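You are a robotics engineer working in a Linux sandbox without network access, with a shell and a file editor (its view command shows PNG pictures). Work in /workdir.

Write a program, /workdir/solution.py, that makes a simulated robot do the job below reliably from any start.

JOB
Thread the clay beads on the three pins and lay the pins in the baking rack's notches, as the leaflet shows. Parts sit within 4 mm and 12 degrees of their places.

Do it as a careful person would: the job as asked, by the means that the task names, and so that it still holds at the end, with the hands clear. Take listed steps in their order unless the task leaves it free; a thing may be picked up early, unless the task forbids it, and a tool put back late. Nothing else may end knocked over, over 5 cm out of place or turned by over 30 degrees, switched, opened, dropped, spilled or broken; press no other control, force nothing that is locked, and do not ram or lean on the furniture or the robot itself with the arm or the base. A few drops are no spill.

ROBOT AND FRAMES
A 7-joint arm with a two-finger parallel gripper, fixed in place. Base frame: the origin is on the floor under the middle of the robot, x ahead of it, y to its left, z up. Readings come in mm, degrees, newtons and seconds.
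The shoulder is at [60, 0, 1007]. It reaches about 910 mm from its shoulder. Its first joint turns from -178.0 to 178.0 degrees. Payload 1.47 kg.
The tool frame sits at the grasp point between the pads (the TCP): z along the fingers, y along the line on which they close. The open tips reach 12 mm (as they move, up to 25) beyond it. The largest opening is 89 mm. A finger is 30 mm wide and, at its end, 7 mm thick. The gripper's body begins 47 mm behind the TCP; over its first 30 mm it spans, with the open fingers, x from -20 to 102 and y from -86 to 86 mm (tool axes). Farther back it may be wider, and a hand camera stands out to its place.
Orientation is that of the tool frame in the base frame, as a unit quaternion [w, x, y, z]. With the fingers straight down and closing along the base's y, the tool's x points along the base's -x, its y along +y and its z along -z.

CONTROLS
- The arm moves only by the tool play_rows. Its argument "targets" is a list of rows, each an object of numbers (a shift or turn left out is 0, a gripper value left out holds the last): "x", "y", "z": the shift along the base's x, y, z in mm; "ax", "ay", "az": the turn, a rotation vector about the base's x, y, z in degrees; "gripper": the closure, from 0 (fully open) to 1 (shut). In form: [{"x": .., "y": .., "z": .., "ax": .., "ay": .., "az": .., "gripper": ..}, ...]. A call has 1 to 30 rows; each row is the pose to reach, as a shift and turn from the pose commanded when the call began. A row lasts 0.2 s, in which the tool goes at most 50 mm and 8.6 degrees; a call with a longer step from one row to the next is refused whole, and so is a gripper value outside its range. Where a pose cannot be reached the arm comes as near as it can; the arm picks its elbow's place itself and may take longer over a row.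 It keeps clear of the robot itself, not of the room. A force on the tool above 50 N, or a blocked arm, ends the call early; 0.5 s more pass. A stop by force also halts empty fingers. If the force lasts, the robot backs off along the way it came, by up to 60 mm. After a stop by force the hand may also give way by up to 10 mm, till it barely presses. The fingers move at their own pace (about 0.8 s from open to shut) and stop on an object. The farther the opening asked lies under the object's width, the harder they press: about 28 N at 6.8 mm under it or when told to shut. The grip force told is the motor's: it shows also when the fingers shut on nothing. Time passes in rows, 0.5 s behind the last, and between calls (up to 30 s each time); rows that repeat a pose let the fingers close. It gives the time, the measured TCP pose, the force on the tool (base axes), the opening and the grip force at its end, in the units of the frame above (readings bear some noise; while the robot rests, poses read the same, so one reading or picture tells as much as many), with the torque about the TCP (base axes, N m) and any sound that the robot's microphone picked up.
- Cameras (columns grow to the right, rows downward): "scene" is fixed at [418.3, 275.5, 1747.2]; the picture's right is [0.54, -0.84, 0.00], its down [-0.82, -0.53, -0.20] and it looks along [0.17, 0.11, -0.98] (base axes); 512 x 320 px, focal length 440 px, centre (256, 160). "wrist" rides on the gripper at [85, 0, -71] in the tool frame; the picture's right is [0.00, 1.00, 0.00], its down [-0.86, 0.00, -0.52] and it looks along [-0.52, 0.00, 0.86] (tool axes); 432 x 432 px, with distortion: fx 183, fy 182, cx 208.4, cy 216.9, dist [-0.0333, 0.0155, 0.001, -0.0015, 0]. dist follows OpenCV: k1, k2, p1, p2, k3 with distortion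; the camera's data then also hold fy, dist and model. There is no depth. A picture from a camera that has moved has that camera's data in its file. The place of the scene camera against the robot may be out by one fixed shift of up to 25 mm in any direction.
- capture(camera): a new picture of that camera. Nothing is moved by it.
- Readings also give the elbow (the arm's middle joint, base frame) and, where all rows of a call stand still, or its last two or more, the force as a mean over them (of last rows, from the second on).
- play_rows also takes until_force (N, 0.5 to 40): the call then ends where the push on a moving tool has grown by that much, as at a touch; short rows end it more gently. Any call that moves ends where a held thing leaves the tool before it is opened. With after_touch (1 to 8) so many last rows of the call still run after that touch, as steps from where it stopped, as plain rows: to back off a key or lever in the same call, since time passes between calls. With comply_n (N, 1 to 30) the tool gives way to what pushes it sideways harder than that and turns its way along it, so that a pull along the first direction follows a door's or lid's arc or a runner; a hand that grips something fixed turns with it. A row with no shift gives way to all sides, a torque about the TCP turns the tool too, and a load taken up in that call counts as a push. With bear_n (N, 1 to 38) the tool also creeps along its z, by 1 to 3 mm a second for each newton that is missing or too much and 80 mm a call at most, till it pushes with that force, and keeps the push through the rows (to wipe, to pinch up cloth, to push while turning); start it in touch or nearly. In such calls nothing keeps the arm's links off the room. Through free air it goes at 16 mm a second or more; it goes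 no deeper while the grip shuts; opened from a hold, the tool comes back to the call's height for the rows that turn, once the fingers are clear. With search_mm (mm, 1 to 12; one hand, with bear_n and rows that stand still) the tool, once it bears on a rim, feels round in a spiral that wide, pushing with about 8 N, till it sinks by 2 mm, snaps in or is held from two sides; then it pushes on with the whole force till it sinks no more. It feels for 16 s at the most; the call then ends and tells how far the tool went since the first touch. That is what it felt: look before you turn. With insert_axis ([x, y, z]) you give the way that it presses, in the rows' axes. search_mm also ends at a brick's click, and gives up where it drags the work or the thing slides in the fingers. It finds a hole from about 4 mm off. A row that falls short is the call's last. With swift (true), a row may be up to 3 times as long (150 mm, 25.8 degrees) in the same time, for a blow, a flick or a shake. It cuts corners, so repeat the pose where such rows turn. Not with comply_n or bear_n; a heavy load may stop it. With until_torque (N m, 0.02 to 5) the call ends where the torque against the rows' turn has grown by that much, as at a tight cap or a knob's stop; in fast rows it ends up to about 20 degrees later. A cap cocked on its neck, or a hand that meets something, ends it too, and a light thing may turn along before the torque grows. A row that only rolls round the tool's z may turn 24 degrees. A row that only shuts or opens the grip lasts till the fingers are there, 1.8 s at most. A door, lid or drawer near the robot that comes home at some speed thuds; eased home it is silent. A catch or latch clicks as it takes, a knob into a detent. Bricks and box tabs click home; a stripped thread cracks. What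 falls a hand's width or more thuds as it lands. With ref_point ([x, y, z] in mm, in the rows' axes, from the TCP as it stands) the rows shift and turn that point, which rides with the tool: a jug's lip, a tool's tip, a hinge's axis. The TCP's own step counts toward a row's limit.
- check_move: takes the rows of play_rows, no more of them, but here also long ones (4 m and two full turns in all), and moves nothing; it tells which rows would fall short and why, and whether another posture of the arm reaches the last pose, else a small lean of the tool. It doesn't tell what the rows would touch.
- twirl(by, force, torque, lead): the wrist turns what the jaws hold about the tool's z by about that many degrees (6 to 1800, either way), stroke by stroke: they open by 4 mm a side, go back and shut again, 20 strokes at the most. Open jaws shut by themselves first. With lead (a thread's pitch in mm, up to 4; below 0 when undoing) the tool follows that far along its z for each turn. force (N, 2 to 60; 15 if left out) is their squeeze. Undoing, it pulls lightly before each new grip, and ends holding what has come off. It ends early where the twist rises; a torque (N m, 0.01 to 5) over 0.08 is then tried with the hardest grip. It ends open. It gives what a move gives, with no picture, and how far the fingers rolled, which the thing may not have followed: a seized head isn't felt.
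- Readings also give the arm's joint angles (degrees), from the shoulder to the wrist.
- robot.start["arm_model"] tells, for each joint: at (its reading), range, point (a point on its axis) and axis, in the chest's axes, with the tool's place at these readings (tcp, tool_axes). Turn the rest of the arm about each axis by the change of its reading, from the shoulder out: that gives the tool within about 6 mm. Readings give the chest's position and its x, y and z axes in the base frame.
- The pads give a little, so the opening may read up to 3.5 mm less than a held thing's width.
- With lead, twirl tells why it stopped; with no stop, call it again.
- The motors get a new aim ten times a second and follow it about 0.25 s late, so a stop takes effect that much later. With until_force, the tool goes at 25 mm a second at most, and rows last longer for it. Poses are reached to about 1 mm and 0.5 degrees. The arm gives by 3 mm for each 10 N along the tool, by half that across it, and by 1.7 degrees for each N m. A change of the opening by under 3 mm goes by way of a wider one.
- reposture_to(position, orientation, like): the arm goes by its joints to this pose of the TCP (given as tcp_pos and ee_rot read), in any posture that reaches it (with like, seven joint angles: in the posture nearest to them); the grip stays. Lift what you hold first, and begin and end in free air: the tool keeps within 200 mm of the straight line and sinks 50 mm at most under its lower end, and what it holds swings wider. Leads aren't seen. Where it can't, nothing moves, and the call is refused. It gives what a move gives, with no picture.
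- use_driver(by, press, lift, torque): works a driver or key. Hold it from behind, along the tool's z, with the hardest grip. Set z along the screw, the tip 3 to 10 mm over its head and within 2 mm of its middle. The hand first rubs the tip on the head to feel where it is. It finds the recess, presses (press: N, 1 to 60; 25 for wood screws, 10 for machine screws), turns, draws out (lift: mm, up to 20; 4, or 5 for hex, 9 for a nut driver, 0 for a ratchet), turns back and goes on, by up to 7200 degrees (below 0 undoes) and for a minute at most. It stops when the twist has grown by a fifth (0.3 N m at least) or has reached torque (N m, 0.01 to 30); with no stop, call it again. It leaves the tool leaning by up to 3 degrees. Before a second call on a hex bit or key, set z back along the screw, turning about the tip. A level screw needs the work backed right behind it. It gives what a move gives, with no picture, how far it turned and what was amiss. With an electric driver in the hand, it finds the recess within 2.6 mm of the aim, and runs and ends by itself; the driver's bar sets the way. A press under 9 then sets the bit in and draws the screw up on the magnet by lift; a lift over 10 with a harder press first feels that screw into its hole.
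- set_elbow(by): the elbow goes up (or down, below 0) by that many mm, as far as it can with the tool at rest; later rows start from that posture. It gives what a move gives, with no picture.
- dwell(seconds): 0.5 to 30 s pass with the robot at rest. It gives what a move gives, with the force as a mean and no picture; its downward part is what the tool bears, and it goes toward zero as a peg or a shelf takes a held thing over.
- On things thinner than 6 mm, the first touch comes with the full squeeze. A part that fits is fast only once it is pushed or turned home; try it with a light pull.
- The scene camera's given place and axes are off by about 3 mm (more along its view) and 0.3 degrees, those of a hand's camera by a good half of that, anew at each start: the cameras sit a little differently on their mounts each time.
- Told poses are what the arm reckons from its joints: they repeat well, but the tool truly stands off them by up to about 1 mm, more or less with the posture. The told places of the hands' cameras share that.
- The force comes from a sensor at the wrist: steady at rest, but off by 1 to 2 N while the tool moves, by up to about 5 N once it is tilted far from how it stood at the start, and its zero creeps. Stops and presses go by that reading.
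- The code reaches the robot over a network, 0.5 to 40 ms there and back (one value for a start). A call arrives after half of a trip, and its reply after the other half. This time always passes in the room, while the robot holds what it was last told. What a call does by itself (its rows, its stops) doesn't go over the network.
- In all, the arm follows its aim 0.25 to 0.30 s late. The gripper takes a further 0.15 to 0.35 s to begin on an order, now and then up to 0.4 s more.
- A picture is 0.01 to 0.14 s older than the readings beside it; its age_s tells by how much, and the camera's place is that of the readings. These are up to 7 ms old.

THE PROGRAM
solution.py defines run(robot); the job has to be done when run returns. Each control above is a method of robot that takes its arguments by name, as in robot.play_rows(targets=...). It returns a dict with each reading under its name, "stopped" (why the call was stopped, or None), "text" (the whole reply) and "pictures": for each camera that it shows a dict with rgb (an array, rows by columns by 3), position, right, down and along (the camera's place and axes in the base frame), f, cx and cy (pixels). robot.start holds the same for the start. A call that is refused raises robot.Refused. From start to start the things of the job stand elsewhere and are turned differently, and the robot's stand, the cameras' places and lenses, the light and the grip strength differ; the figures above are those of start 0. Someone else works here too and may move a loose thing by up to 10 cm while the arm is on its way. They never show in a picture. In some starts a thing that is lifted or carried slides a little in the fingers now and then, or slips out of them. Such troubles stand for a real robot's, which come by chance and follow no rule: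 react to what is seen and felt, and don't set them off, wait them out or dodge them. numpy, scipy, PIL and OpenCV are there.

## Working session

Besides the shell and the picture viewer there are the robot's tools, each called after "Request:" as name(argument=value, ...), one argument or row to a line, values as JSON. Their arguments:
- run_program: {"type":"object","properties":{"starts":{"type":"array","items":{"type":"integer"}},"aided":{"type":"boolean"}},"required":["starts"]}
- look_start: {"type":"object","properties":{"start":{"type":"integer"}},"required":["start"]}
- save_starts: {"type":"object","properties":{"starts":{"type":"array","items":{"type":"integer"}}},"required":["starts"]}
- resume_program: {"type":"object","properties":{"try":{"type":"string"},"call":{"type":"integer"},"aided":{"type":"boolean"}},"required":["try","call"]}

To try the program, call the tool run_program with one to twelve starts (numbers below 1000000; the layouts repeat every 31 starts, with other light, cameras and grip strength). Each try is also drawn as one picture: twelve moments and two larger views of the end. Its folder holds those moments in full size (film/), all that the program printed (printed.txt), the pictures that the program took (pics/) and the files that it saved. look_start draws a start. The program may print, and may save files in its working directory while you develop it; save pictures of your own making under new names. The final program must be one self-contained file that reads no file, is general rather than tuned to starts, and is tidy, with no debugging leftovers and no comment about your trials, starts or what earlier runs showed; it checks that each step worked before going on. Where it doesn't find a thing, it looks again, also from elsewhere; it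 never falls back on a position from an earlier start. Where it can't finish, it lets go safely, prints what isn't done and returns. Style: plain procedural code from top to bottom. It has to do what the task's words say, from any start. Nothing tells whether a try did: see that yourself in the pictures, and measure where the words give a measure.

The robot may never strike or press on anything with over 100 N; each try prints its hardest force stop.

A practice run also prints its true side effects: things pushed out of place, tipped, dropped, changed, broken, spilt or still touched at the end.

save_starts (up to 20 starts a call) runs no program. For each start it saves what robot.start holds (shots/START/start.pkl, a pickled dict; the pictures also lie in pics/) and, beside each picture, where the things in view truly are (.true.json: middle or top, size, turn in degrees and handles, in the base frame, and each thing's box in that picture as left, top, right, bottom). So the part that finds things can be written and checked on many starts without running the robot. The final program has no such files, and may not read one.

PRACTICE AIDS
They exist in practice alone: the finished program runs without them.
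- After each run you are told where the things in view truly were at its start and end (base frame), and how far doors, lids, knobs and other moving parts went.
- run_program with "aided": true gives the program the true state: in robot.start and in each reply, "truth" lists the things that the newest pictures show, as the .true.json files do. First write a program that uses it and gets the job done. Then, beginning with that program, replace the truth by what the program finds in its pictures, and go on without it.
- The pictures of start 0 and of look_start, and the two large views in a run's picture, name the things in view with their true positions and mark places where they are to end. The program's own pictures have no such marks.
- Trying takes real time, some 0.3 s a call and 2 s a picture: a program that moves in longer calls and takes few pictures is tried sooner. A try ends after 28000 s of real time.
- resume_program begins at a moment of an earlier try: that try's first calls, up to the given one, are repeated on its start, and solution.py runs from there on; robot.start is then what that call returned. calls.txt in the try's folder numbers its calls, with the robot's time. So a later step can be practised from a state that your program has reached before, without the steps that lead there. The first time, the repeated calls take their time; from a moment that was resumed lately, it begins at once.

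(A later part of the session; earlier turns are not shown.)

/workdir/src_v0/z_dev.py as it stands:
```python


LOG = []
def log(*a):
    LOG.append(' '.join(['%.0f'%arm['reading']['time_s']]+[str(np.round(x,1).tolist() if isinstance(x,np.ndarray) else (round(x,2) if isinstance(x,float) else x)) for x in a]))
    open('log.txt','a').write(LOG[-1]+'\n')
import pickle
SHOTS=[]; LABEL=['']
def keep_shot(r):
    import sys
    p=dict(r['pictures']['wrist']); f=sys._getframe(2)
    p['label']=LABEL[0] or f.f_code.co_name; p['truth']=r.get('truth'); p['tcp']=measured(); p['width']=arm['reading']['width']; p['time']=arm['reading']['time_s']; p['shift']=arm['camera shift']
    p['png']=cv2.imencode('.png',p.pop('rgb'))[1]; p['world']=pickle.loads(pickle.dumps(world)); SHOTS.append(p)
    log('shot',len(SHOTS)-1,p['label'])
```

```bash
cd /workdir && cat src/i_pins.py src/z_dev.py; cat dev/lib.py dev/sum.sh dev/ed.py
```

```text
# ---------------------------------------------------------------- handling pins

def sight_rack(robot, notch):
    """Look at a pair of notches from the side of the handles and that of the tips, and note the rack's place."""
    for _ in range(5):
        rack, views = world["rack"], []
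        across = wrap(2.0 * (rack[2] + 90.0 - outward(rack))) / 2.0
        for view in views_from(robot, from_place(rack, [(-65.0, notch, 0.0), (55.0, notch, 0.0)]), 185.0, across):
            if has_moved(view, "rack"):
                break
            views.append(view)
        if len(views) == 2:
            world["rack"] = fit_rack(views, rack)[0]
            log("rack", world["rack"], true_error("rack"))  # DEV
            return views
        find(robot, "rack")
    raise GiveUp("the rack cannot be made out")


def along_held_pin(lean, distance):
    """The point in the tool frame that far from the grip along a pin that was taken at this lean."""
    return PIN_HOLD + distance * np.array([-np.sin(np.radians(lean)), 0.0, np.cos(np.radians(lean))])


def lay_poses(notch, lean):
    """Poses in which to let go of a pin that was taken at this lean. Some need it to pivot in the fingers."""
    seat = from_place(world["rack"], [PIN_GRIP_X, notch, LYING_AXIS])
    azimuth = outward(seat) + wrap(world["rack"][2] - outward(seat))
    options = [(0, roll) for roll in (0, 15, -15, 30, -30)] + list(itertools.product((10, 20, 30), (0, 15, -15)))
    return [tool_pose(seat, PIN_HOLD, azimuth, lean - 90.0 + pivot, roll) for pivot, roll in options]


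def lay_way(notch, lean, pose):
    """The way down to such a pose: the wire first meets the notch on the side of the handle."""
    far_notch = from_place(world["rack"], [-RACK_WALL_X - 1.5, notch, LYING_AXIS])
    meeting = tool_pose(far_notch, along_held_pin(lean, PIN_GRIP_X + RACK_WALL_X + 1.5), *pose[3:])
    return [raised(meeting, 45.0), meeting, pose]


def can_lay(notch, lean, hole):
    shape, boxes = hand_balls(PIN_OPENING), obstacles([hole, "rack"])
    return any(room_on(lay_way(notch, lean, pose), shape, boxes) > 2.0 and posture_for(pose, joint_angles()) is not None
               for pose in lay_poses(notch, lean))


def take_pin(robot, hole, notch):
    """Draw a pin out of the block by the end of its wire. Gives the lean of the hand that holds it, or None."""
    def way_to(pose):
        return [shifted(pose, 25.0 * UP - 50.0 * heading(pose[3])), pose, raised(pose, 75.0)]

    sighted = sight_pin(robot, hole, 45.0)
    if sighted is None:
        raise GiveUp("the hand finds no way to the threaded pin")
    tip = sighted[0]
    leans = [lean for lean in (75.0, 70.0, 65.0) if can_lay(notch, lean, hole)]
    options = sorted(itertools.product(leans, range(-90, 91, 15)), key=lambda o: abs(o[1]) - 4.0 * o[0])
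    poses = [tool_pose(tip - PIN_COVER * UP, PIN_HOLD, outward(tip) + aside, lean) for lean, aside in options]
    set_opening(robot, PIN_OPENING)
    pose = reach(robot, poses, way_to, 6.0, but=[hole])
    if pose is None:
        raise GiveUp("the hand finds no way to take the pin to its notches")
    if not (move(robot, [pose], step=5.0, touch=4.0) and grip(robot, 2.0, 6.0)):
        log("MISSED pin")  # DEV
        set_opening(robot, PIN_OPENING)
        move(robot, way_to(pose)[:1], step=10.0)
        return None
    move(robot, way_to(pose)[2:], step=12.0)
    arm["load"] = balls(along_held_pin(pose[4], 20.0), along_held_pin(pose[4], 116.0), 9.0, 10)
    return pose[4]


def tip_pin(robot, lean):
    """In free air, tip the held pin till it is nearly level, its beads still resting on its collar."""
    azimuth = outward(arm["pose"])
    poses = [np.r_[SHOULDER[:2] + distance * heading(azimuth)[:2], TABLE + height, azimuth, lean - 75.0, 0.0]
             for height in (245.0, 290.0) for distance in (520.0, 460.0, 580.0)]
    if reach(robot, poses, lambda pose: [pose], WIDE_BERTH) is None:
        raise GiveUp("there is no room to turn the pin")


def lay_pin(robot, notch, lean):
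    """Lay the held pin in its notches and let go of it."""
    for _ in range(5):
        pose = reach(robot, lay_poses(notch, lean), lambda pose: lay_way(notch, lean, pose), 5.0, ["rack"], PIN_OPENING)
        if pose is None:
            raise GiveUp("the hand finds no way to the rack's notches")
        if not has_moved(look(robot), "rack"):
            log("over", true_error("baking pin", from_place(world["rack"], [-13, notch, 79])))  # DEV
            above, meeting, _ = lay_way(notch, lean, pose)
            move(robot, [raised(meeting, 25.0)], step=12.0)
            if not move(robot, [raised(meeting, 1.0), raised(pose, 1.0)], step=3.0, touch=4.0):
                move(robot, [raised(pose, 1.0)], step=2.0, touch=5.0)
            log("LAY", arm["pose"][2] - pose[2], pose[4] + 90 - lean, pose[5])  # DEV
            if arm["pose"][2] < pose[2] + 6.0 and not has_moved(look(robot), "rack"):
                set_opening(robot, PIN_OPENING)
                world["laid"].append(notch)
                move(robot, [raised(pose, 20.0), above], step=15.0)
                return
            move(robot, [raised(pose, 20.0), above], step=12.0)
        sight_rack(robot, notch)
    raise GiveUp("the pin does not go down into its notches")


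def move_pin(robot, hole, notch):
    """Take a threaded pin from the block to the rack."""
    colours = world["standing"][hole]
    for _ in range(4):
        sight_rack(robot, notch)
        try:
            lean = take_pin(robot, hole, notch)
            if lean is not None:
                del world["standing"][hole]
                tip_pin(robot, lean)
                lay_pin(robot, notch, lean)
                return
        except Slipped:
            log("SLIPPED pin", arm["reading"]["text"][:300])  # DEV
            world["standing"][hole] = colours
        set_opening(robot, BEAD_OPENING)
    raise GiveUp("the fingers get no hold of the pin")


def measure_pin(robot, notch, colours):
    """How far a laid pin and its beads lie off their places along the rack, or None if they do not show there."""
    views = sight_rack(robot, notch)
    fits = [laid_beads(view, notch, colours) for view in views]
    shift, clearness = laid_handle(views[0], notch)
    log("laid", notch, shift, float(clearness), *[np.r_[xs, 10 * c] for xs, c in fits], true_laid(notch))  # DEV
    clear = sorted((xs for xs, score in fits if score > 0.4), key=np.ptp)
    if not clear:
        return None
    xs = np.mean([xs for xs in clear if np.abs(xs - clear[0]).max() < 3.5], axis=0)
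    return (shift if clearness > 0.45 else xs[0] + 22.0), xs - BEAD_XS


def slide(robot, notch, x, width, change):
    """Grip a laid pin or its beads from above, at x, and shift that along the rack. Tells whether the hand got there."""
    point, along = from_place(world["rack"], [x, notch, LYING_AXIS]), change * heading(world["rack"][2])
    asides = sorted((wrap(world["rack"][2] + flip - outward(point)) for flip in (0.0, 180.0)), key=abs)
    poses = [tool_pose(point, np.array([0.0, 0.0, 19.0]), outward(point) + aside, lean, roll)
             for lean in (0, 10, -10) for roll in (0, 10, -10, 20, -20) for aside in asides]
    pose = reach(robot, poses, lambda pose: [raised(pose, 40.0), pose, shifted(pose, along)], 5.0, but=["rack"])
    log("SLIDE", x, width, change)  # DEV
    if pose is not None and not has_moved(look(robot), "rack"):
        if move(robot, [pose], step=5.0, touch=4.0):
            set_opening(robot, width - 3.5)
            move(robot, [shifted(pose, along)], step=1.0, touch=6.0)
            set_opening(robot, RACK_OPENING)
        move(robot, [np.r_[arm["pose"][:2], raised(pose, 40.0)[2:]]], step=12.0)
    return pose is not None


def settle_pin(robot, notch, colours):
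    """Shift a laid pin and its beads to where the leaflet shows them. Tells whether all are within 4 mm of that."""
    set_opening(robot, RACK_OPENING)
    for tries_left in range(5, -1, -1):
        found = measure_pin(robot, notch, colours)
        if found is None:
            found = measure_pin(robot, notch, colours)
        if found is None:
            raise GiveUp("a laid pin does not show in its notches")
        shift, misses = found
        first, pair = misses[0] - shift / 2.0, misses[1:].mean() - shift / 2.0
        if tries_left == 0:
            break
        if not -0.5 < shift < 2.8:
            change = PIN_SHIFT - shift
            grips = ((np.mean(HANDLE_XS) - 1.0 + shift, 12.0), (57.5 - min(change, 0.0), 2.0 * WIRE_RADIUS))
            shifted_any = any(slide(robot, notch, x, width, change) for x, width in grips)
        elif abs(pair) > 1.3:
            middle = min(BEAD_XS[1:].mean() + misses[1:].mean(), 20.5 + min(pair, 0.0))
            shifted_any = slide(robot, notch, middle, 20.5, -pair)
        elif first > 2.0 or misses[0] < -3.0:
            shifted_any = slide(robot, notch, max(first, 0.0) - 20.5, 20.5, -first)
        else:
            break
        if not shifted_any:
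            break
    return max(abs(shift), np.abs(misses).max()) < 4.0


# ---------------------------------------------------------------- the job

def withdraw(robot):
    """Put down whatever the fingers still hold, and take the hand clear of everything."""
    try:
        if arm["load"]:
            put_down(robot, PIN_HOLD, -8.0)
        elif arm["held"]:
            put_down(robot, bead_hold(arm["pose"][4]), arm["pose"][4])
        if world.get("leaflet") is not None and not travel(robot, rest_pose()):
            move(robot, [raised(arm["pose"], 100.0)])
    except (GiveUp, Slipped, robot.Refused) as trouble:
        print("The hand could not be taken clear:", trouble)


def run(robot):
    read_start(robot)
    world.clear()
    world.update(beads=[], laid=[], standing={hole: [] for hole in HOLE_YS})
    done = {}
    try:
        survey(robot)
        for notch, colours in LEAFLET:
            hole = min(world["standing"], key=lambda y: np.linalg.norm(from_place(world["block"], [0, y, 0]) - SHOULDER))
            for colour in colours:
                add_bead(robot, hole, colour)
            move_pin(robot, hole, notch)
            done[colours] = settle_pin(robot, notch, colours)
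        for notch, colours in LEAFLET[:-1]:
            done[colours] = False
            done[colours] = settle_pin(robot, notch, colours)
    except (GiveUp, robot.Refused) as trouble:
        print("Stopped:", trouble)
    withdraw(robot)
    for _, colours in LEAFLET:
        print("Done:" if done.get(colours) else "Not done:", "the pin with", ", ".join(colours), "in its notches")


import pickle, sys, traceback
SHOTS=[]; LABEL=['']; LOGFILE=[None]
def fmt(x):
    if isinstance(x,np.ndarray): return str(np.round(x.astype(float),1).tolist())
    if isinstance(x,(float,np.floating)): return '%.2f'%x
    return str(x)
def log(*a):
    open('log.txt','a').write(' '.join(['%.0f'%arm['reading']['time_s']]+[fmt(x) for x in a]).replace('\n',' | ')+'\n')
def keep_shot(r):
    p=dict(r['pictures']['wrist']); names=[]; f=sys._getframe(2)
    while f and f.f_code.co_name!='run': names.append(f.f_code.co_name); f=f.f_back
    names=[n for n in names if n not in('views_from','search_views')]
    p['label']=LABEL[0] or '<'.join(names[:2]); p['truth']=r.get('truth'); p['tcp']=measured(); p['width']=arm['reading']['width']; p['time']=arm['reading']['time_s']; p['shift']=arm['camera shift']
    p['png']=cv2.imencode('.png',p.pop('rgb'))[1]; p['world']=pickle.loads(pickle.dumps(world)); SHOTS.append(p)
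    log('shot',len(SHOTS)-1,p['label'])
def last_truth(name,near=None,back=1):
    c=[t for s in SHOTS[:-back-1:-1] for t in (s['truth'] or []) if name in t['name']]
    if near is not None: c.sort(key=lambda t:np.linalg.norm(np.array(t['centre'])-near))
    return c[0] if c else None
def true_error(name,at=None,back=1):
    t=last_truth(name,at,back)
    if t is None: return 'err ?'
    if at is not None: return 'err %s tilt %s'%(fmt(at-t['centre']),t['tilt'])
    sym=180 if name=='block' else 360
    return 'err '+fmt(np.r_[world[name][:2]-t['centre'][:2],(world[name][2]-t['yaw']+sym/2)%sym-sym/2])
def true_laid(notch):
    t=last_truth('rack')
    if t is None: return ''
    P=[(u['name'],to_place([*t['centre'][:2],t['yaw']],u['centre'])) for u in SHOTS[-1]['truth']]
    return 'true %s %s'%(fmt(np.array([p[0]+13 for n,p in P if 'baking pin' in n and abs(p[1]-notch)<12 and abs(p[0])<45])),fmt(np.sort([p[0] for n,p in P if 'clay' in n and abs(p[1]-notch)<12 and abs(p[0])<45])))
def log_survey():
    L=last_truth('bead leaflet',back=9)
    if L: log('leaflet err',world['leaflet']-np.r_[np.array(L['centre'][:2])-96.5*heading(L['yaw']+90)[:2],L['yaw']+90])
    log('SURVEY block',true_error('block',back=9),'rack',true_error('rack',back=9),'beads',[(b['colour'][:2]+('' if b['upright'] else '?'),round(float(b['sureness']),1)) for b in world['beads']])
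def judge(robot):
    look(robot); t=last_truth('rack',back=4)
    if t is None: return log('JUDGE no rack')
    seen={}
    for s in SHOTS[-3:]:
        for u in s['truth']:
            p=to_place([*t['centre'][:2],t['yaw']],u['centre']); seen[(u['name'],round(p[1]/50),round(p[0]/22) if 'clay' in u['name'] else 0)]=p
    worst=0
    for y,cols in LEAFLET:
        for name,goal in [('baking pin',(-13,y,34))]+[(c+' clay bead',(x,y,33)) for c,x in zip(cols,BEAD_XS)]:
            worst=max(worst,min([np.linalg.norm(p-goal) for k,p in seen.items() if k[0]==name],default=99))
    log('JUDGE','OK' if worst<4 else 'BAD',float(worst))
real_run=run
def run(robot):
    try:
        real_run(robot)
        if robot.start.get('truth'): judge(robot)
    except Exception: log('CRASH',traceback.format_exc()); raise
    finally: pickle.dump(SHOTS,open('shots.pkl','wb'))
import sys,pickle,glob,json,numpy as np,cv2
sys.path.insert(0,'/workdir/dev')
from montage import montage
src=''.join(open(f).read() for f in sorted(glob.glob('/workdir/src/[a-y]_*.py')))
exec(compile(src,'/workdir/src/all','exec'))
def log(*a): pass
def start_of(s): return pickle.load(open(f'/workdir/shots/{s}/start.pkl','rb'))
def truth_of(s):
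    out={}
    for c in ('scene','wrist'):
        t=json.load(open(f'/workdir/shots/{s}/pics/000_{c}.true.json'))
        t=t if isinstance(t,list) else t.get('things',t.get('truth'))
        for x in t: out[(x['name'],tuple(x['centre']))]=x
    return list(out.values())
def loadshots(run):
    S=pickle.load(open(glob.glob('/workdir/runs/%s/shots.pkl'%run)[0],'rb'))
    for s in S: s['rgb']=cv2.imdecode(s['png'],1)
    return S
def bgr(rgb,gain=1.3): return np.ascontiguousarray(np.clip(np.nan_to_num(rgb)*gain,0,255).astype(np.uint8)[:,:,::-1])
def text(im,t,at=(3,12)): cv2.putText(im,str(t),at,0,0.45,(0,255,255),1); return im
def save(ims,cols,name='a.png'): cv2.imwrite('/workdir/view/'+name,montage(ims,cols))
np.set_printoptions(suppress=True,precision=1,linewidth=200)
arm['camera shift']=np.zeros(3)
def V(s): return hand_view(s,s['width'])
def T(tr,name,near=None):
    c=[t for t in tr if name in t['name']]
    if near is not None: c.sort(key=lambda t:np.linalg.norm(np.array(t['centre'])-near))
    return c[0] if c else None
def runs(*pats): return [d.split('/')[-1] for p in pats for d in sorted(glob.glob('/workdir/runs/'+p+'*')) if glob.glob(d+'/shots.pkl')]
def calibrate(S):
    arm['camera shift']=np.zeros(3); arm['camera shift']=camera_shift([V(s) for s in S if s['width']>87][:6]); return arm['camera shift']
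def draw(im,view,place,edges,col,sc=1,off=(0,0)):
    for a,b in (project(view,from_place(place,edges))-off+0.5)*sc-0.5:
        if np.abs([a,b]).max()<3000: cv2.line(im,tuple((a*16).astype(int).tolist()),tuple((b*16).astype(int).tolist()),col,1,cv2.LINE_AA,4)
    return im
def place(t): return np.array([*t['centre'][:2],t['yaw']])
def diff(p,t,sym=360): return None if p is None else np.r_[p[:2]-t[:2],(p[2]-t[2]+sym/2)%sym-sym/2]
#!/bin/bash
# short story of runs: dev/sum.sh 017 [width]
for d in /workdir/runs/$1*; do echo "== $(basename $d) t=$(tail -1 $d/log.txt | cut -d' ' -f1) settle $(grep -c ' settle ' $d/log.txt) refused $(grep -c REFUSED $d/log.txt) noroute $(grep -c 'no route' $d/log.txt) shots $(grep -c ' shot ' $d/log.txt) slides $(grep -c SLIDE $d/log.txt)"; grep -E "JUDGE|MOVED|FOUND|NOT THR|EARLY|NO REACH|MISSED|SLIPPED|GONE|SEARCH|STAND|PUT DOWN|CRASH|SHORT.*\] [0-9.]+ $" $d/log.txt | cut -c1-${2:-170} | head -${3:-14}; done
def edit(p,*pairs):
    s=open(p).read()
    for a,b in pairs:
        assert a in s,(p,a)
        s=s.replace(a,b)
    open(p,'w').write(s)
def cut(p,start,end,new=''):
    s=open(p).read(); i=s.index(start); j=s.index(end,i+1) if end else len(s)
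    open(p,'w').write(s[:i]+new+s[j:])
```

```bash
cd /workdir && grep -nE "^(45[0-9]|44[0-9]|46[0-9]) " runs/021_start25/log.txt | cut -c1-260 | head -50; echo; grep -E "LAY| over |reached|SHORT" runs/021_start22/log.txt | tail -32 | cut -c1-220
```

```text
516:440 grip 0.00 20.00 27.90 [0.9, -1.6, 1.2]
517:442 at [729.9, -6.2, 820.3, -10.6, 45.0, 0.0] [-0.8, 0.5, -0.2, 0.0, -0.1, -0.1] [11.0, 39.0, -2.0, 111.0, 47.0, -18.0, -30.0] [0.9, -1.7, 0.9] 20.00 
518:442 leg [30.0, 22.0, 1.0, 111.0, 120.0, -52.0, -63.0]
519:442 REFUSED [550.2, 43.5, 931.3, -45.1, 45.0, 0.0] it found no way there; nothing moved
520:442 leg [20.0, 30.0, -1.0, 111.0, 83.0, -35.0, -47.0]
521:443 at [679.3, 5.1, 907.3, -28.0, 53.5, 2.9] [-0.1, -0.4, 0.0, -0.0, 0.2, -0.3] [21.0, 30.0, -1.0, 111.0, 83.0, -35.0, -47.0] [0.8, -1.7, 1.6] 20.00 
522:443 leg [30.0, 22.0, 1.0, 111.0, 120.0, -52.0, -63.0]
523:444 at [550.2, 43.5, 931.3, -45.1, 45.0, 0.0] [-0.4, 0.2, 0.3, -0.1, 0.1, -0.2] [29.0, 22.0, 1.0, 111.0, 119.0, -53.0, -63.0] [0.4, -1.1, 1.7] 20.00 
524:444 reached [564.9, -40.2, 906.3, -45.1, 45.0, 0.0] 70.95
525:446 shot 52 sight_pin<thread_bead
526:446 still block [-0.4, -0.2, 0.1] 0.44 err [0.9, 0.2, 0.1]
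527:447 at [481.2, -25.4, 931.3, -45.1, 45.0, 0.0] [-0.1, 0.1, -0.2, -0.1, 0.1, -0.1] [28.0, 6.0, -1.0, 135.0, 112.0, -47.0, -55.0] [0.2, -1.4, 1.4] 20.00 
528:448 shot 53 sight_pin<thread_bead
529:448 still block [0.3, -0.1, 0.3] 0.59 err [0.9, 0.2, 0.1]
530:448 wire [-1.1, 0.6, 0.0] 0.41 err [-0.0, -0.0, 0.0] tilt 0
531:448 held [-0.2, -0.0, -0.2] 1.66 err [0.2, 0.6, 0.0] tilt 0
532:450 at [564.2, -40.3, 924.3, -45.1, 45.0, 0.0] [0.2, 0.1, -0.1, -0.1, 0.2, 0.2] [22.0, 19.0, -3.0, 117.0, 114.0, -44.0, -65.0] [0.3, -1.2, 1.2] 20.00 
533:452 at [564.2, -40.3, 876.3, -45.1, 45.0, 0.0] [0.1, 0.3, -0.3, -0.1, 0.2, 0.2] [25.0, 24.0, -5.0, 121.0, 106.0, -40.0, -52.0] [0.5, -1.3, 1.3] 20.00 
534:455 SHORT [564.2, -40.3, 856.3, -45.1, 45.0, 0.0] [0.5, 0.4, 12.9, 0.0, 0.2, 0.1] [25.0, 25.0, -5.0, 122.0, 105.0, -40.0, -50.0] [0.4, -1.3, 2.4] 20.00 stopped in row 11: the force on the tool changed by as much 
535:455 THREAD -0.08
536:456 grip 38.00 37.70 0.10 [0.5, -1.4, 1.3]
537:458 at [564.2, -40.3, 931.3, -45.1, 45.0, 0.0] [-0.0, -0.3, -0.7, 0.1, -0.3, -0.2] [21.0, 18.0, -2.0, 116.0, 116.0, -44.0, -68.0] [0.1, -1.3, 1.7] 37.70 
538:458 leg [-22.0, 6.0, -0.0, 137.0, 10.0, 28.0, -32.0]
539:460 SHORT [497.0, -168.9, 838.4, 1.8, 11.0, 0.0] [115.8, 140.3, 23.0, -31.2, 20.3, 18.5] [11.0, 14.0, -5.0, 132.0, 64.0, -4.0, -24.0] [1.5, -3.4, 19.1] 37.20 the force on the tool passed its limit at 61 N (the readings
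540:460 leg [-25.0, 9.0, -0.0, 131.0, 15.0, 33.0, -60.0]
541:462 at [502.0, -192.7, 838.4, 21.8, 11.0, 0.0] [-0.4, -0.4, -0.4, 0.1, 0.2, 0.0] [-25.0, 9.0, -1.0, 131.0, 16.0, 33.0, -60.0] [0.7, -0.5, 0.6] 37.70 
542:462 reached [502.0, -192.7, 838.4, 21.8, 11.0, 0.0] 35.75
543:463 shot 54 sight_rack<move_pin
544:463 still rack [0.2, -0.7, 0.0] 0.46 err [-0.4, 0.0, 0.1]
545:463 leg [-32.0, 15.0, -0.0, 124.0, 9.0, 31.0, -31.0]
546:464 at [510.7, -275.3, 838.4, -8.8, 11.0, 0.0] [0.0, 0.2, -0.8, 0.1, -0.1, -0.1] [-30.0, 15.0, -2.0, 124.0, 9.0, 31.0, -31.0] [0.3, -0.3, 0.6] 37.70 
547:464 reached [510.7, -275.3, 838.4, -8.8, 11.0, 0.0] 35.98
548:465 shot 55 sight_rack<move_pin
549:465 still rack [0.1, -0.1, 0.3] 0.49 err [-0.4, 0.0, 0.1]
550:465 rack [623.8, -226.4, -83.7] err [-0.2, -0.4, 0.3]
551:465 leg [30.0, 22.0, 1.0, 111.0, 120.0, -52.0, -63.0]
552:469 at [550.0, 43.4, 931.3, -45.1, 45.0, 0.0] [-0.5, 0.4, -0.6, 0.0, -0.2, -0.1] [29.0, 22.0, 1.0, 111.0, 120.0, -52.0, -63.0] [0.4, -1.4, 1.4] 37.70 
553:469 reached [564.6, -40.4, 906.3, -45.1, 45.0, 0.0] 90.95

165 reached [479.7, -88.2, 838.4, -11.9, 11.0, 0.0] 30.55
167 reached [478.6, 14.9, 838.4, 2.0, 11.0, 0.0] 41.09
171 reached [548.3, 14.1, 794.3, 89.9, 15.0, 0.0] 5.19
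172 over err [0.2, 11.0, -32.0] tilt 80
177 SHORT [548.3, 14.1, 795.3, 89.9, 15.0, 0.0] [0.1, -4.4, 18.0, -0.2, -0.2, -0.1] [-5.0, 17.0, 1.0, 123.0, 22.0, 43.0, -110.0] [1.6, 0.3, 0.7] 3.60 stopped in row 19: the force on the tool changed by as much 
179 SHORT [548.3, 14.1, 795.3, 89.9, 15.0, 0.0] [0.5, -4.5, 17.8, -0.1, -0.2, 0.0] [-5.0, 18.0, 1.0, 122.0, 22.0, 43.0, -110.0] [1.0, 0.0, 1.5] 3.60 stopped in row 3: the force on the tool changed by as much a
179 LAY 18.80 30.00 0.00
183 reached [479.8, -88.6, 838.4, -11.9, 11.0, 0.0] 30.42
186 reached [478.4, 14.6, 838.4, 2.0, 11.0, 0.0] 41.14
190 reached [548.5, 14.1, 794.3, 90.0, 15.0, 0.0] 5.19
191 over err [0.4, 11.0, -33.0] tilt 81
196 SHORT [548.5, 14.1, 795.3, 90.0, 15.0, 0.0] [0.5, -4.8, 18.0, 0.0, -0.0, -0.2] [-4.0, 18.0, -0.0, 122.0, 22.0, 43.0, -111.0] [0.0, -0.2, 0.7] 3.60 stopped in row 19: the force on the tool changed by as much 
197 SHORT [548.5, 14.1, 795.3, 90.0, 15.0, 0.0] [0.6, -4.6, 17.9, -0.1, -0.3, -0.2] [-3.0, 18.0, -0.0, 122.0, 22.0, 43.0, -110.0] [-0.2, 0.2, 1.5] 3.60 stopped in row 4: the force on the tool changed by as much a
197 LAY 18.90 30.00 0.00
202 reached [480.0, -88.6, 838.4, -11.9, 11.0, 0.0] 30.36
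204 reached [478.6, 14.6, 838.4, 2.0, 11.0, 0.0] 41.14
208 reached [548.4, 14.2, 794.3, 90.0, 15.0, 0.0] 5.15
209 over err [0.4, 11.1, -34.0] tilt 81
215 SHORT [548.4, 14.2, 795.3, 90.0, 15.0, 0.0] [0.6, -4.8, 18.0, -0.1, 0.0, -0.1] [-6.0, 18.0, 2.0, 122.0, 22.0, 43.0, -110.0] [-0.1, 0.0, 1.1] 3.60 stopped in row 19: the force on the tool changed by as much 
216 SHORT [548.4, 14.2, 795.3, 90.0, 15.0, 0.0] [0.7, -4.6, 17.9, -0.2, -0.1, -0.3] [-6.0, 18.0, 2.0, 123.0, 22.0, 43.0, -110.0] [0.1, 0.4, 1.5] 3.60 stopped in row 4: the force on the tool changed by as much a
216 LAY 18.90 30.00 0.00
222 reached [479.9, -88.5, 838.4, -11.9, 11.0, 0.0] 30.41
225 reached [478.6, 14.7, 838.4, 2.0, 11.0, 0.0] 41.14
230 reached [548.2, 14.1, 794.3, 90.0, 15.0, 0.0] 5.18
231 over err [0.2, 11.0, -30.0] tilt 78
236 SHORT [548.2, 14.1, 795.3, 90.0, 15.0, 0.0] [0.8, -4.6, 17.8, 0.2, -0.0, -0.0] [-4.0, 18.0, 0.0, 122.0, 22.0, 43.0, -110.0] [-0.2, -0.2, 1.4] 3.60 stopped in row 18: the force on the tool changed by as much 
238 SHORT [548.2, 14.1, 795.3, 90.0, 15.0, 0.0] [0.9, -4.4, 17.7, -0.1, -0.2, -0.2] [-4.0, 18.0, 0.0, 122.0, 22.0, 43.0, -110.0] [0.2, 0.2, 1.4] 3.60 stopped in row 4: the force on the tool changed by as much a
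238 LAY 18.70 30.00 0.00
242 reached [479.8, -88.6, 838.4, -11.9, 11.0, 0.0] 30.43
244 reached [478.3, 14.6, 838.4, 2.0, 11.0, 0.0] 41.15
250 reached [488.9, -181.7, 764.7, -23.0, -8.0, 0.0] 40.72
256 SHORT [488.9, -181.7, 761.7, -23.0, -8.0, 0.0] [0.2, 0.0, 5.0, -0.2, 0.1, -0.1] [-22.0, 23.0, -1.0, 122.0, 0.0, 43.0, -0.0] [-0.8, 0.5, 0.8] 3.60 stopped in row 17: the force on the tool changed by as much 
```

```bash
cd /workdir && cat src/d_see.py src/f_beads.py
```

```text
# ---------------------------------------------------------------- pictures

def project(view, points):
    """The columns and rows at which a view shows points."""
    offsets = np.asarray(points, float) - view["position"]
    depth = np.maximum(offsets @ view["along"], 1e-3)
    x = np.clip(offsets @ view["right"] / depth, -2.0, 2.0)
    y = np.clip(offsets @ view["down"] / depth, -2.0, 2.0)
    k1, k2, p1, p2, k3 = view["dist"]
    r2 = x * x + y * y
    radial = 1.0 + r2 * (k1 + r2 * (k2 + r2 * k3))
    columns = view["cx"] + view["f"] * (x * radial + 2.0 * p1 * x * y + p2 * (r2 + 2.0 * x * x))
    rows = view["cy"] + view["fy"] * (y * radial + 2.0 * p2 * x * y + p1 * (r2 + 2.0 * y * y))
    return np.stack([columns, rows], axis=-1)


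def sample(image, pixels):
    """An image's values at columns and rows: NaN outside it and where the hand is in the way."""
    flat = pixels.reshape(-1, 2).astype(np.float32)
    padded = np.vstack([flat, np.zeros((-len(flat) % 512, 2), np.float32)]).reshape(-1, 512, 2)
    values = cv2.remap(image, padded, None, cv2.INTER_LINEAR, borderValue=(np.nan,) * 3)
    return values.reshape(-1, *image.shape[2:])[:len(flat)].reshape(pixels.shape[:-1] + image.shape[2:])


def view_of(picture):
    """A camera's data with its picture, as floats."""
    view = {key: np.array(picture[key], float) for key in ("position", "right", "down", "along", "f", "cx", "cy")}
    view["fy"] = picture.get("fy") or picture["f"]
    view["dist"] = (0.0,) * 5 if picture.get("dist") is None else picture["dist"]
    view["rgb"] = np.asarray(picture["rgb"], np.float32) + 3.0
    return view


def grid(low, high, step):
    """Points that fill a box, given by its corners, as an array with the coordinates last."""
    lines = [np.arange(a, b + 1e-6, s) for a, b, s in zip(low, high, np.broadcast_to(step, len(low)))]
    return np.stack(np.meshgrid(*lines, indexing="ij"), axis=-1)


def climb(score, start, steps, finest):
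    """Climb a score from a start, in ever finer steps. Gives the top and its score."""
    best, steps = np.array(start, float), np.array(steps, float)
    around = grid([-1] * len(best), [1] * len(best), 1).reshape(-1, len(best))
    for _ in range(60):
        trials = best + around * steps
        scores = score(trials)
        if scores.max() > scores[len(around) // 2]:
            best = trials[scores.argmax()]
        elif steps[0] > finest:
            steps = steps / 2.0
        else:
            break
    return best, scores.max()


def middle_of_top(points, scores, radius):
    """The weighted middle of the points round the one that scores best."""
    near = np.linalg.norm(points - points[scores.argmax()], axis=1) < radius
    floor = 0.75 * scores.max() + 0.25 * max(np.median(scores), min(scores.max(), 0.0))
    weights = np.maximum(scores[near] - floor, 0.0) + 1e-9
    return weights @ points[near] / weights.sum()


def placed(places, points):
    """Points of a thing in the base frame, for each of several places."""
    turn = np.radians(places[:, 2, None])
    x, y, z = np.asarray(points, float).T
    return np.stack([places[:, 0, None] + np.cos(turn) * x - np.sin(turn) * y,
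                     places[:, 1, None] + np.sin(turn) * x + np.cos(turn) * y,
                     np.broadcast_to(TABLE + z, (len(places), len(z)))], axis=-1)


def tinted(view, colour):
    """How much each pixel of a view has of a colour: 0 to 1, or for white a measure of its brightness."""
    if colour == "white":
        return np.log(view["rgb"].min(-1)) / 0.35
    hue, spread, saturation = TINTS[colour]
    hsv = view["hsv"]
    share = np.minimum(hsv[..., 1] / saturation, 1.0) * np.exp(-(wrap(hsv[..., 0] - hue) / spread) ** 2)
    return np.where(np.isnan(view["rgb"][..., 0]), np.float32(np.nan), share)


def softened(rgb, blur):
    """A picture for judging contrasts: smoothed, with its dark parts lifted, and 1 at its middle brightness."""
    return cv2.GaussianBlur(np.sqrt(rgb / np.nanmedian(rgb[::8, ::8])), (0, 0), blur)


def hidden(view, points, boxes):
    """Which points lie behind or in one of these boxes, seen from a view."""
    behind = np.zeros(points.shape[:-1], bool)
    for middle, axes, half in boxes:
        start = (view["position"] - middle) @ axes
        sight = (points - view["position"]) @ axes + 1e-9
        cuts = np.stack([(-half - start) / sight, (half - start) / sight])
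        enters, leaves = cuts.min(0).max(-1), cuts.max(0).min(-1)
        behind |= (enters < leaves) & (enters < 0.995) & (leaves > 0.0)
    return behind


def best_rectangles(plan, points, half, band, count=1):
    """The places and scores of rectangles that best hold a plan's high values, with low ones round them."""
    step = points[1, 0, 0] - points[0, 0, 0]
    reach = step * np.ceil(np.hypot(*(half + band)) / step)
    offsets = grid((-reach, -reach, 0), (reach, reach, 0), step)[:, :, 0]
    yaws, scores = np.arange(-90.0, 90.0, 4.0), []
    for yaw in yaws:
        outside = (np.abs(offsets @ axes_of([0, 0, yaw]))[..., :2] - half).max(-1)
        inner, outer = outside < 0.0, (outside >= 0.0) & (outside < band)
        kernel = (inner / inner.sum() - outer / outer.sum()).astype(np.float32)
        scores.append(cv2.filter2D(plan.astype(np.float32), -1, kernel, borderType=cv2.BORDER_CONSTANT))
    turns, scores, found = np.argmax(scores, axis=0), np.max(scores, axis=0), []
    for _ in range(count):
        top = np.unravel_index(scores.argmax(), scores.shape)
        found.append((np.r_[points[top][:2], yaws[turns[top]]], float(scores[top])))
        scores[np.linalg.norm(points - points[top], axis=-1) < half.max()] = -np.inf
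    return found


def pieces(corners, longest):
    """A line through corners, cut into pieces: an array of their two ends."""
    corners = np.array(corners, float)
    cuts = [np.linspace(a, b, 1 + int(np.ceil(np.linalg.norm(b - a) / longest))) for a, b in zip(corners, corners[1:])]
    return np.vstack([np.stack([cut[:-1], cut[1:]], axis=1) for cut in cuts])


def rim(half, height, longest, middle=(0.0, 0.0)):
    """The pieces of a level rectangle."""
    signs = ((-1, -1), (1, -1), (1, 1), (-1, 1), (-1, -1))
    return pieces([(*(middle + np.multiply(half, sign)), height) for sign in signs], longest)


def edge_score(views, place, edges, width, boxes=()):
    """A score for places near this one: the mean contrast across a thing's edges, so many pixels to each side."""
    shares = np.linspace(0.12, 0.88, 5)[:, None]
    points = edges[:, None, 0] * (1.0 - shares) + edges[:, None, 1] * shares
    probes = []
    for view in views:
        pixels = project(view, from_place(place, points))
        run = pixels[:, -1] - pixels[:, 0]
        length = np.linalg.norm(run, axis=1)
        image = softened(view["rgb"], 0.5 * width)
        clear = np.isfinite(sample(image, pixels)).all((1, 2)) & (length > 3.0)
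        clear &= ~hidden(view, from_place(place, points), boxes).any(1)
        if clear.any():
            across = (run[:, ::-1] * [-1, 1])[clear] / length[clear, None]
            probes.append((view, image, points[clear], width * across[:, None]))

    def score(places):
        contrasts = [np.zeros((len(places), 0))]
        for view, image, shown, across in probes:
            pixels = project(view, placed(places, shown.reshape(-1, 3))).reshape(len(places), -1, 5, 2)
            steps = np.nan_to_num(sample(image, pixels + across) - sample(image, pixels - across)).mean(2)
            contrasts.append(np.tanh(np.linalg.norm(steps, axis=-1) / 0.4))
        contrasts = np.hstack(contrasts)
        return contrasts.sum(1) / max(contrasts.shape[1], 0.3 * len(edges))

    return score


def fit_edges(views, place, edges, boxes_at, widths):
    """Fit a thing's edges, ever finer. Gives its place and how much that stands out from places beside it."""
    for width in widths:
        score = edge_score(views, place, edges, width, boxes_at(place))
        trials = place + grid((-4, -4, -1), (4, 4, 1), 1).reshape(-1, 3) * [width, width, 0.7 * width]
        place, top = climb(score, trials[score(trials).argmax()], np.array([0.5, 0.5, 0.4]) * width, 0.12 * width)
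    beside = place + 5.0 * np.array([heading(place[2] + turn) for turn in (45, 135, 225, 315)])
    return place, top - score(beside).mean()


def on_finger(points, opening, side):
    """Points that are given from the middle of a finger's inner tip edge, in the tool frame."""
    tip = np.interp(opening, (20.0, 38.0, 65.0, FULL_OPENING), (24.7, 23.8, 19.5, 12.0))
    return (np.asarray(points, float) + [0.0, opening / 2.0, tip]) * [1.0, side, 1.0]


def hand_view(picture, opening):
    """A view of the hand camera: its colours balanced on the hand's grey body, and the hand blanked."""
    view = view_of(picture)
    view["tool axes"] = axes = np.column_stack([view["right"], view["down"], view["along"]]) @ CAMERA_AXES
    view["tool"] = position = view["position"] - axes @ CAMERA_ON_TOOL
    view["position"] = view["position"] + axes @ arm["camera shift"]
    body = np.median(view["rgb"][-45:-5, 130:-130], axis=(0, 1))
    view["whole"] = view["rgb"] * (body.mean() / body).astype(np.float32)
    view["hsv"] = cv2.cvtColor(cv2.GaussianBlur(view["whole"], (0, 0), 0.6), cv2.COLOR_RGB2HSV)
    hand = np.zeros(view["rgb"].shape[:2], np.uint8)
    for side in (-1, 1):
        outline = project(view, on_finger(FINGER_OUTLINE, opening, side) @ axes.T + position)
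        cv2.fillPoly(hand, [np.round(outline).astype(np.int32)], 1)
    hand[int(project(view, position + axes @ [20.0, 0.0, -39.0])[1]):] = 1
    hand = cv2.dilate(hand, np.ones((7, 7), np.uint8))
    view["rgb"] = np.where(hand[..., None] > 0, np.float32(np.nan), view["whole"])
    return view


def look(robot):
    """A new view of the hand camera, taken once the arm has come to rest."""
    arm["reading"] = robot.dwell(seconds=0.5)
    reply = robot.capture(camera="wrist")
    keep_shot(reply)  # DEV
    return hand_view(reply["pictures"]["wrist"], arm["reading"]["width"])


def camera_shift(views):
    """How far the hand camera sits off its told place, from the open fingers' outline in these views."""
    view = views[-1]
    image = np.max([other["whole"].mean(-1) for other in views], axis=0)
    image = cv2.GaussianBlur(np.minimum(image, 0.8 * np.median(image)), (0, 0), 0.8)
    edges = [(np.linspace(start, end, count), out) for start, end, count, out in FINGER_EDGES]
    inside, outside = (np.vstack([on_finger(points + way * np.array(out), FULL_OPENING, side)
                                  for points, out in edges for side in (-1, 1)]) for way in (-1, 1))

    def score(shifts):
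        inner, outer = (sample(image, project(view, (points - shifts[:, None]) @ view["tool axes"].T + view["tool"]))
                        for points in (inside, outside))
        return (outer - inner).sum(1)

    trials = grid((-5, -5, -5), (5, 5, 5), 1.0).reshape(-1, 3)
    return climb(score, trials[score(trials).argmax()], (0.5, 0.5, 0.5), 0.05)[0]


# ---------------------------------------------------------------- finding beads

def rings(view, centres, radii):
    """The pixels of rings round points, square to the line of sight: [point, ring, way round, 2]."""
    sight = centres - view["position"]
    across = np.cross(sight, view["down"])
    upward = np.cross(sight, across)
    middle = project(view, centres)
    spokes = [project(view, centres + way / np.linalg.norm(way, axis=1, keepdims=True)) - middle
              for way in (across, upward)]
    turns = np.radians(np.arange(0.0, 360.0, 22.5))[:, None]
    circle = spokes[0][:, None] * np.cos(turns) + spokes[1][:, None] * np.sin(turns)
    return middle[:, None, None] + np.reshape(radii, (-1, 1, 1)) * circle[:, None]


def ball_score(values):
    """How well a tint fills a bead's outline and ends there, from its values on two rings inside and two outside."""
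    steps = np.sort(np.nan_to_num(np.minimum(values[:, :2].mean(1) - values[:, 2:].mean(1), 1.0)), axis=1)
    return 0.5 * steps[:, 2:6].mean(1) + 0.5 * steps.mean(1)


def on_top(view, image, centres):
    """Nearly the least value that an image has on the top faces of upright beads at these points."""
    ring = np.array([5.8 * heading(turn) for turn in range(0, 360, 45)]) + UP * BEAD_LENGTH / 2.0
    values = sample(image, project(view, centres[:, None] + ring))
    return np.where(np.isfinite(values).all(1), np.sort(values, axis=1)[:, 1], np.nan)


def hole_depth(view, centre):
    """How much darker a bead's hole is than its top, near 0 if none shows, and the bead's middle under it."""
    centres = centre + grid((-3.5, -3.5, 0), (3.5, 3.5, 0), 0.5).reshape(-1, 3)
    light = np.log(view["rgb"].max(-1))
    holes = sample(light, project(view, centres + UP * BEAD_LENGTH / 2.0))
    depths = np.nan_to_num(on_top(view, light, centres) - holes)
    return depths.max(), middle_of_top(centres, depths, 2.5)


def in_sight(view, points):
    """Which points on the table a view shows well enough to find a bead there."""
    sight = points - view["position"]
    steep = -sight[:, 2] > 0.68 * np.linalg.norm(sight, axis=1)
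    shown = np.isfinite(sample(view["rgb"][..., 0], project(view, points)))
    boxes = room_boxes()[:3] + block_boxes(world["block"]) + rack_boxes(world["rack"])
    return steep & shown & ~hidden(view, points, [(middle, axes, half + 4.0) for middle, axes, half in boxes])


def beads_in(view):
    """The beads that a view shows on the table. One that shows no hole may lie on its side, or be no bead."""
    points, inside = table_points(BEAD_LENGTH / 2.0, 3.0)
    points = points[inside]
    points = points[in_sight(view, points)]
    pixels, found = rings(view, points, (5.5, 8.0, 13.0, 15.5)), []
    for colour in BEAD_COLOURS if len(points) else ():
        tint = tinted(view, colour)
        values = sample(tint, pixels)
        scores = ball_score(values)
        if colour == "white":
            around = np.sort(np.nan_to_num(values[:, 3], nan=-9.0), axis=1)[:, -3]
            scores = np.fmax(scores, np.minimum(on_top(view, tint, points) - around, 0.5))
            scores[np.median(sample(view["hsv"][..., 1], pixels[:, 0]), axis=1) > 0.2] = 0.0
        while scores.max() > 0.35:
            score, centre = scores.max(), middle_of_top(points, scores, 12.0)
            hole, under_hole = hole_depth(view, centre)
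            upright, sureness = hole > 0.3, score + np.clip(hole, 0.0, 1.0)
            if sureness > 0.85:
                found.append({"colour": colour, "centre": under_hole if upright else centre, "upright": upright,
                              "sureness": sureness})
            scores[np.linalg.norm(points - centre, axis=1) < 16.0] = -1.0
    return found


def held_bead(view, hold):
    """Where the held bead's middle is in the tool frame, near hold, and how clearly its hole shows."""
    image = softened(view["whole"], 0.6)
    ways = np.array([np.cross(UP @ view["tool axes"], [0.0, 1.0, 0.0]), [0.0, 1.0, 0.0]])

    def score(shifts):
        centres = (hold + shifts @ ways) @ view["tool axes"].T + view["tool"]
        hole, outline = (np.tanh(np.linalg.norm(np.diff(sample(image, pixels), axis=1)[:, 0], axis=-1) / 0.25)
                         for pixels in (rings(view, centres + UP * BEAD_LENGTH / 2.0, (1.6, 3.7)),
                                        rings(view, centres, (9.0, 11.5))))
        return np.sort(hole, axis=1)[:, :12].mean(1) + 0.7 * outline[:, [2, 3, 4, 5, 6, 10, 11, 12, 13, 14]].mean(1)

    shifts = grid((-9, -2.4), (9, 2.4), 0.3).reshape(-1, 2)
    scores = score(shifts)
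    return hold + middle_of_top(shifts, scores, 1.5) @ ways, scores.max()


def wire_tip(views, hole, lowest):
    """The tip of the pin that stands in a hole, from its wire above a height, and how clearly that shows."""
    foot = from_place(world["block"], [0.0, hole, 0.0])
    heights = np.linspace(lowest, STANDING_TIP - 3.0, 24)
    shifts = grid((-7, -7, 0), (7, 7, 0), 0.25).reshape(-1, 3)
    wires = foot + heights[:, None] * UP + shifts[:, None] * (heights[:, None] / STANDING_TIP)
    scores, clearness = -0.004 * (shifts ** 2).sum(1), []
    for view in views:
        across = 3.3 * heading(azimuth_of(foot - view["position"]) + 90.0)
        image = softened(view["rgb"], 0.5)
        left, middle, right = (sample(image, project(view, wires + way * across)) for way in (-1, 0, 1))
        steps = [np.linalg.norm(np.nan_to_num(middle - side).reshape(len(shifts), 8, 3, 3).mean(2), axis=-1)
                 for side in (left, right)]
        ridge = np.tanh(np.minimum(*steps) / 0.25).mean(1)
        scores = scores + ridge
        clearness.append(ridge)
    clear = min(ridge[scores.argmax()] - np.median(ridge) for ridge in clearness)
    return foot + STANDING_TIP * UP + middle_of_top(shifts, scores, 2.0), clear


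def lying_axis(view, centre):
    """The azimuth of a lying bead's hole, up to half a turn: it runs across the bead's stripes."""
    offsets = grid((-7.5, -7.5, 0), (7.5, 7.5, 0), 0.5)[:, :, 0]
    radii = np.linalg.norm(offsets, axis=-1)
    skin = centre + offsets + UP * np.sqrt(np.maximum(105.0 - radii ** 2, 0.0))[..., None]
    light = np.nan_to_num(sample(np.log(view["rgb"].min(-1)), project(view, skin)))
    slopes = np.array(np.gradient(light - cv2.GaussianBlur(light, (0, 0), 3.0)))[:, radii < 6.5]
    return azimuth_of(np.linalg.eigh(slopes @ slopes.T)[1][:, -1])


# ---------------------------------------------------------------- measuring a pin in the rack

def along_pin(view, notch, xs, radius, turns):
    """The pixels of lines along a laid pin, turned about its axis from the side that faces the camera."""
    camera = to_place(world["rack"], view["position"])
    turns = np.radians(turns) + np.arctan2(camera[1] - notch, camera[2] - LYING_AXIS)
    ways = np.column_stack([0.0 * turns, np.sin(turns), np.cos(turns)])
    axis = np.array([[x, notch, LYING_AXIS] for x in xs])
    return project(view, from_place(world["rack"], axis[:, None] + radius * ways))


def colour_share(view, colour, pixels):
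    """How much of a bead's colour these pixels have, from 0 to 1."""
    if colour == "white":
        return np.exp(-(sample(view["hsv"][..., 1], pixels) / 0.3) ** 4)
    return sample(tinted(view, colour), pixels)


def laid_beads(view, notch, colours):
    """The x of the beads on a laid pin, from their colours and two stripes each, and how clearly they show."""
    xs = np.arange(-55.0, 55.0, 0.25)
    skin = along_pin(view, notch, xs, 9.0, (-30, -15, 0, 15, 30))

    def at(profile, *offsets):
        return np.array([np.interp(xs + offset, xs, profile) for offset in offsets])

    light = sample(np.log(view["rgb"].min(-1)), skin).mean(1)
    ridge = np.nan_to_num(light - at(light, -1.7, 1.7).mean(0))
    scores = []
    for colour in colours:
        stripes = at(np.tanh(ridge / (-0.2 if colour == "white" else 0.4)), -4.3, 4.3)
        share = at(np.nan_to_num(colour_share(view, colour, skin).mean(1)), -7.5, -1.0, 1.0, 7.5)
        scores.append((stripes.min(0) + stripes.mean(0) + 1.0) * share.mean(0) / 3.0)
    triples = grid((-40, 19, 19), (5, 36, 36), 0.5).reshape(-1, 3).cumsum(1)
    triples = triples[triples[:, 2] < RACK_WALL_X - BEAD_LENGTH / 2.0 + 2.0]
    each = np.column_stack([np.interp(triples[:, k], xs, scores[k]) for k in range(3)])
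    return middle_of_top(triples, each.sum(1), 1.2), each[each.sum(1).argmax()].min()


def laid_handle(view, notch):
    """How far a laid pin lies off its place along its length, from its handle, and how clearly that shows."""
    xs, shifts = np.arange(-115.0, -10.0, 0.25), np.arange(-25.0, 25.0, 0.25)
    sides = [sample(tinted(view, "wood"), along_pin(view, notch, xs, 6.0, (turn - 20, turn, turn + 20))).mean(1)
             for turn in (0, 180)]
    wood = np.nan_to_num(np.minimum(*sides))
    outer, inner = HANDLE_XS
    probes = ((outer - 1.5, -0.2), (outer + 1.5, 0.2), ((outer + inner) / 2.0, 0.2), (inner - 1.5, 0.6), (inner + 1.5, -0.6))
    scores = sum(weight * np.interp(shifts + x, xs, wood) for x, weight in probes)
    return middle_of_top(shifts[:, None], scores, 3.0)[0], scores.max()
```

```bash
cd /workdir && ls runs/021_start25/ runs/021_start25/film; grep -nE "45[6-9]\.|46[0-9]\." runs/021_start25/calls.txt | cut -c1-400 | head -30; cat runs/021_start25/printed.txt | head -30
```

```text
runs/021_start25/:
calls.txt
film
film.png
log.txt
pics
printed.txt
shots.pkl
solution.py

runs/021_start25/film:
00_0s.png
01_25s.png
02_51s.png
03_76s.png
04_99s.png
05_129s.png
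06_173s.png
07_216s.png
08_269s.png
09_338s.png
10_416s.png
11_514s.png
323:323 456.2 s play_rows
324:324 457.8 s play_rows
325:325 459.6 s reposture_to
326:326 461.7 s reposture_to
327:327 462.7 s dwell
328:328 462.7 s capture
329:329 464.1 s reposture_to
330:330 465.2 s dwell
331:331 465.2 s capture
332:332 468.6 s reposture_to
333:333 469.6 s dwell
334:334 469.6 s capture
Stopped: the block does not stay in one place
Done: the pin with orange, purple, white in its notches
Done: the pin with blue, yellow, green in its notches
Not done: the pin with red, white, red in its notches
```

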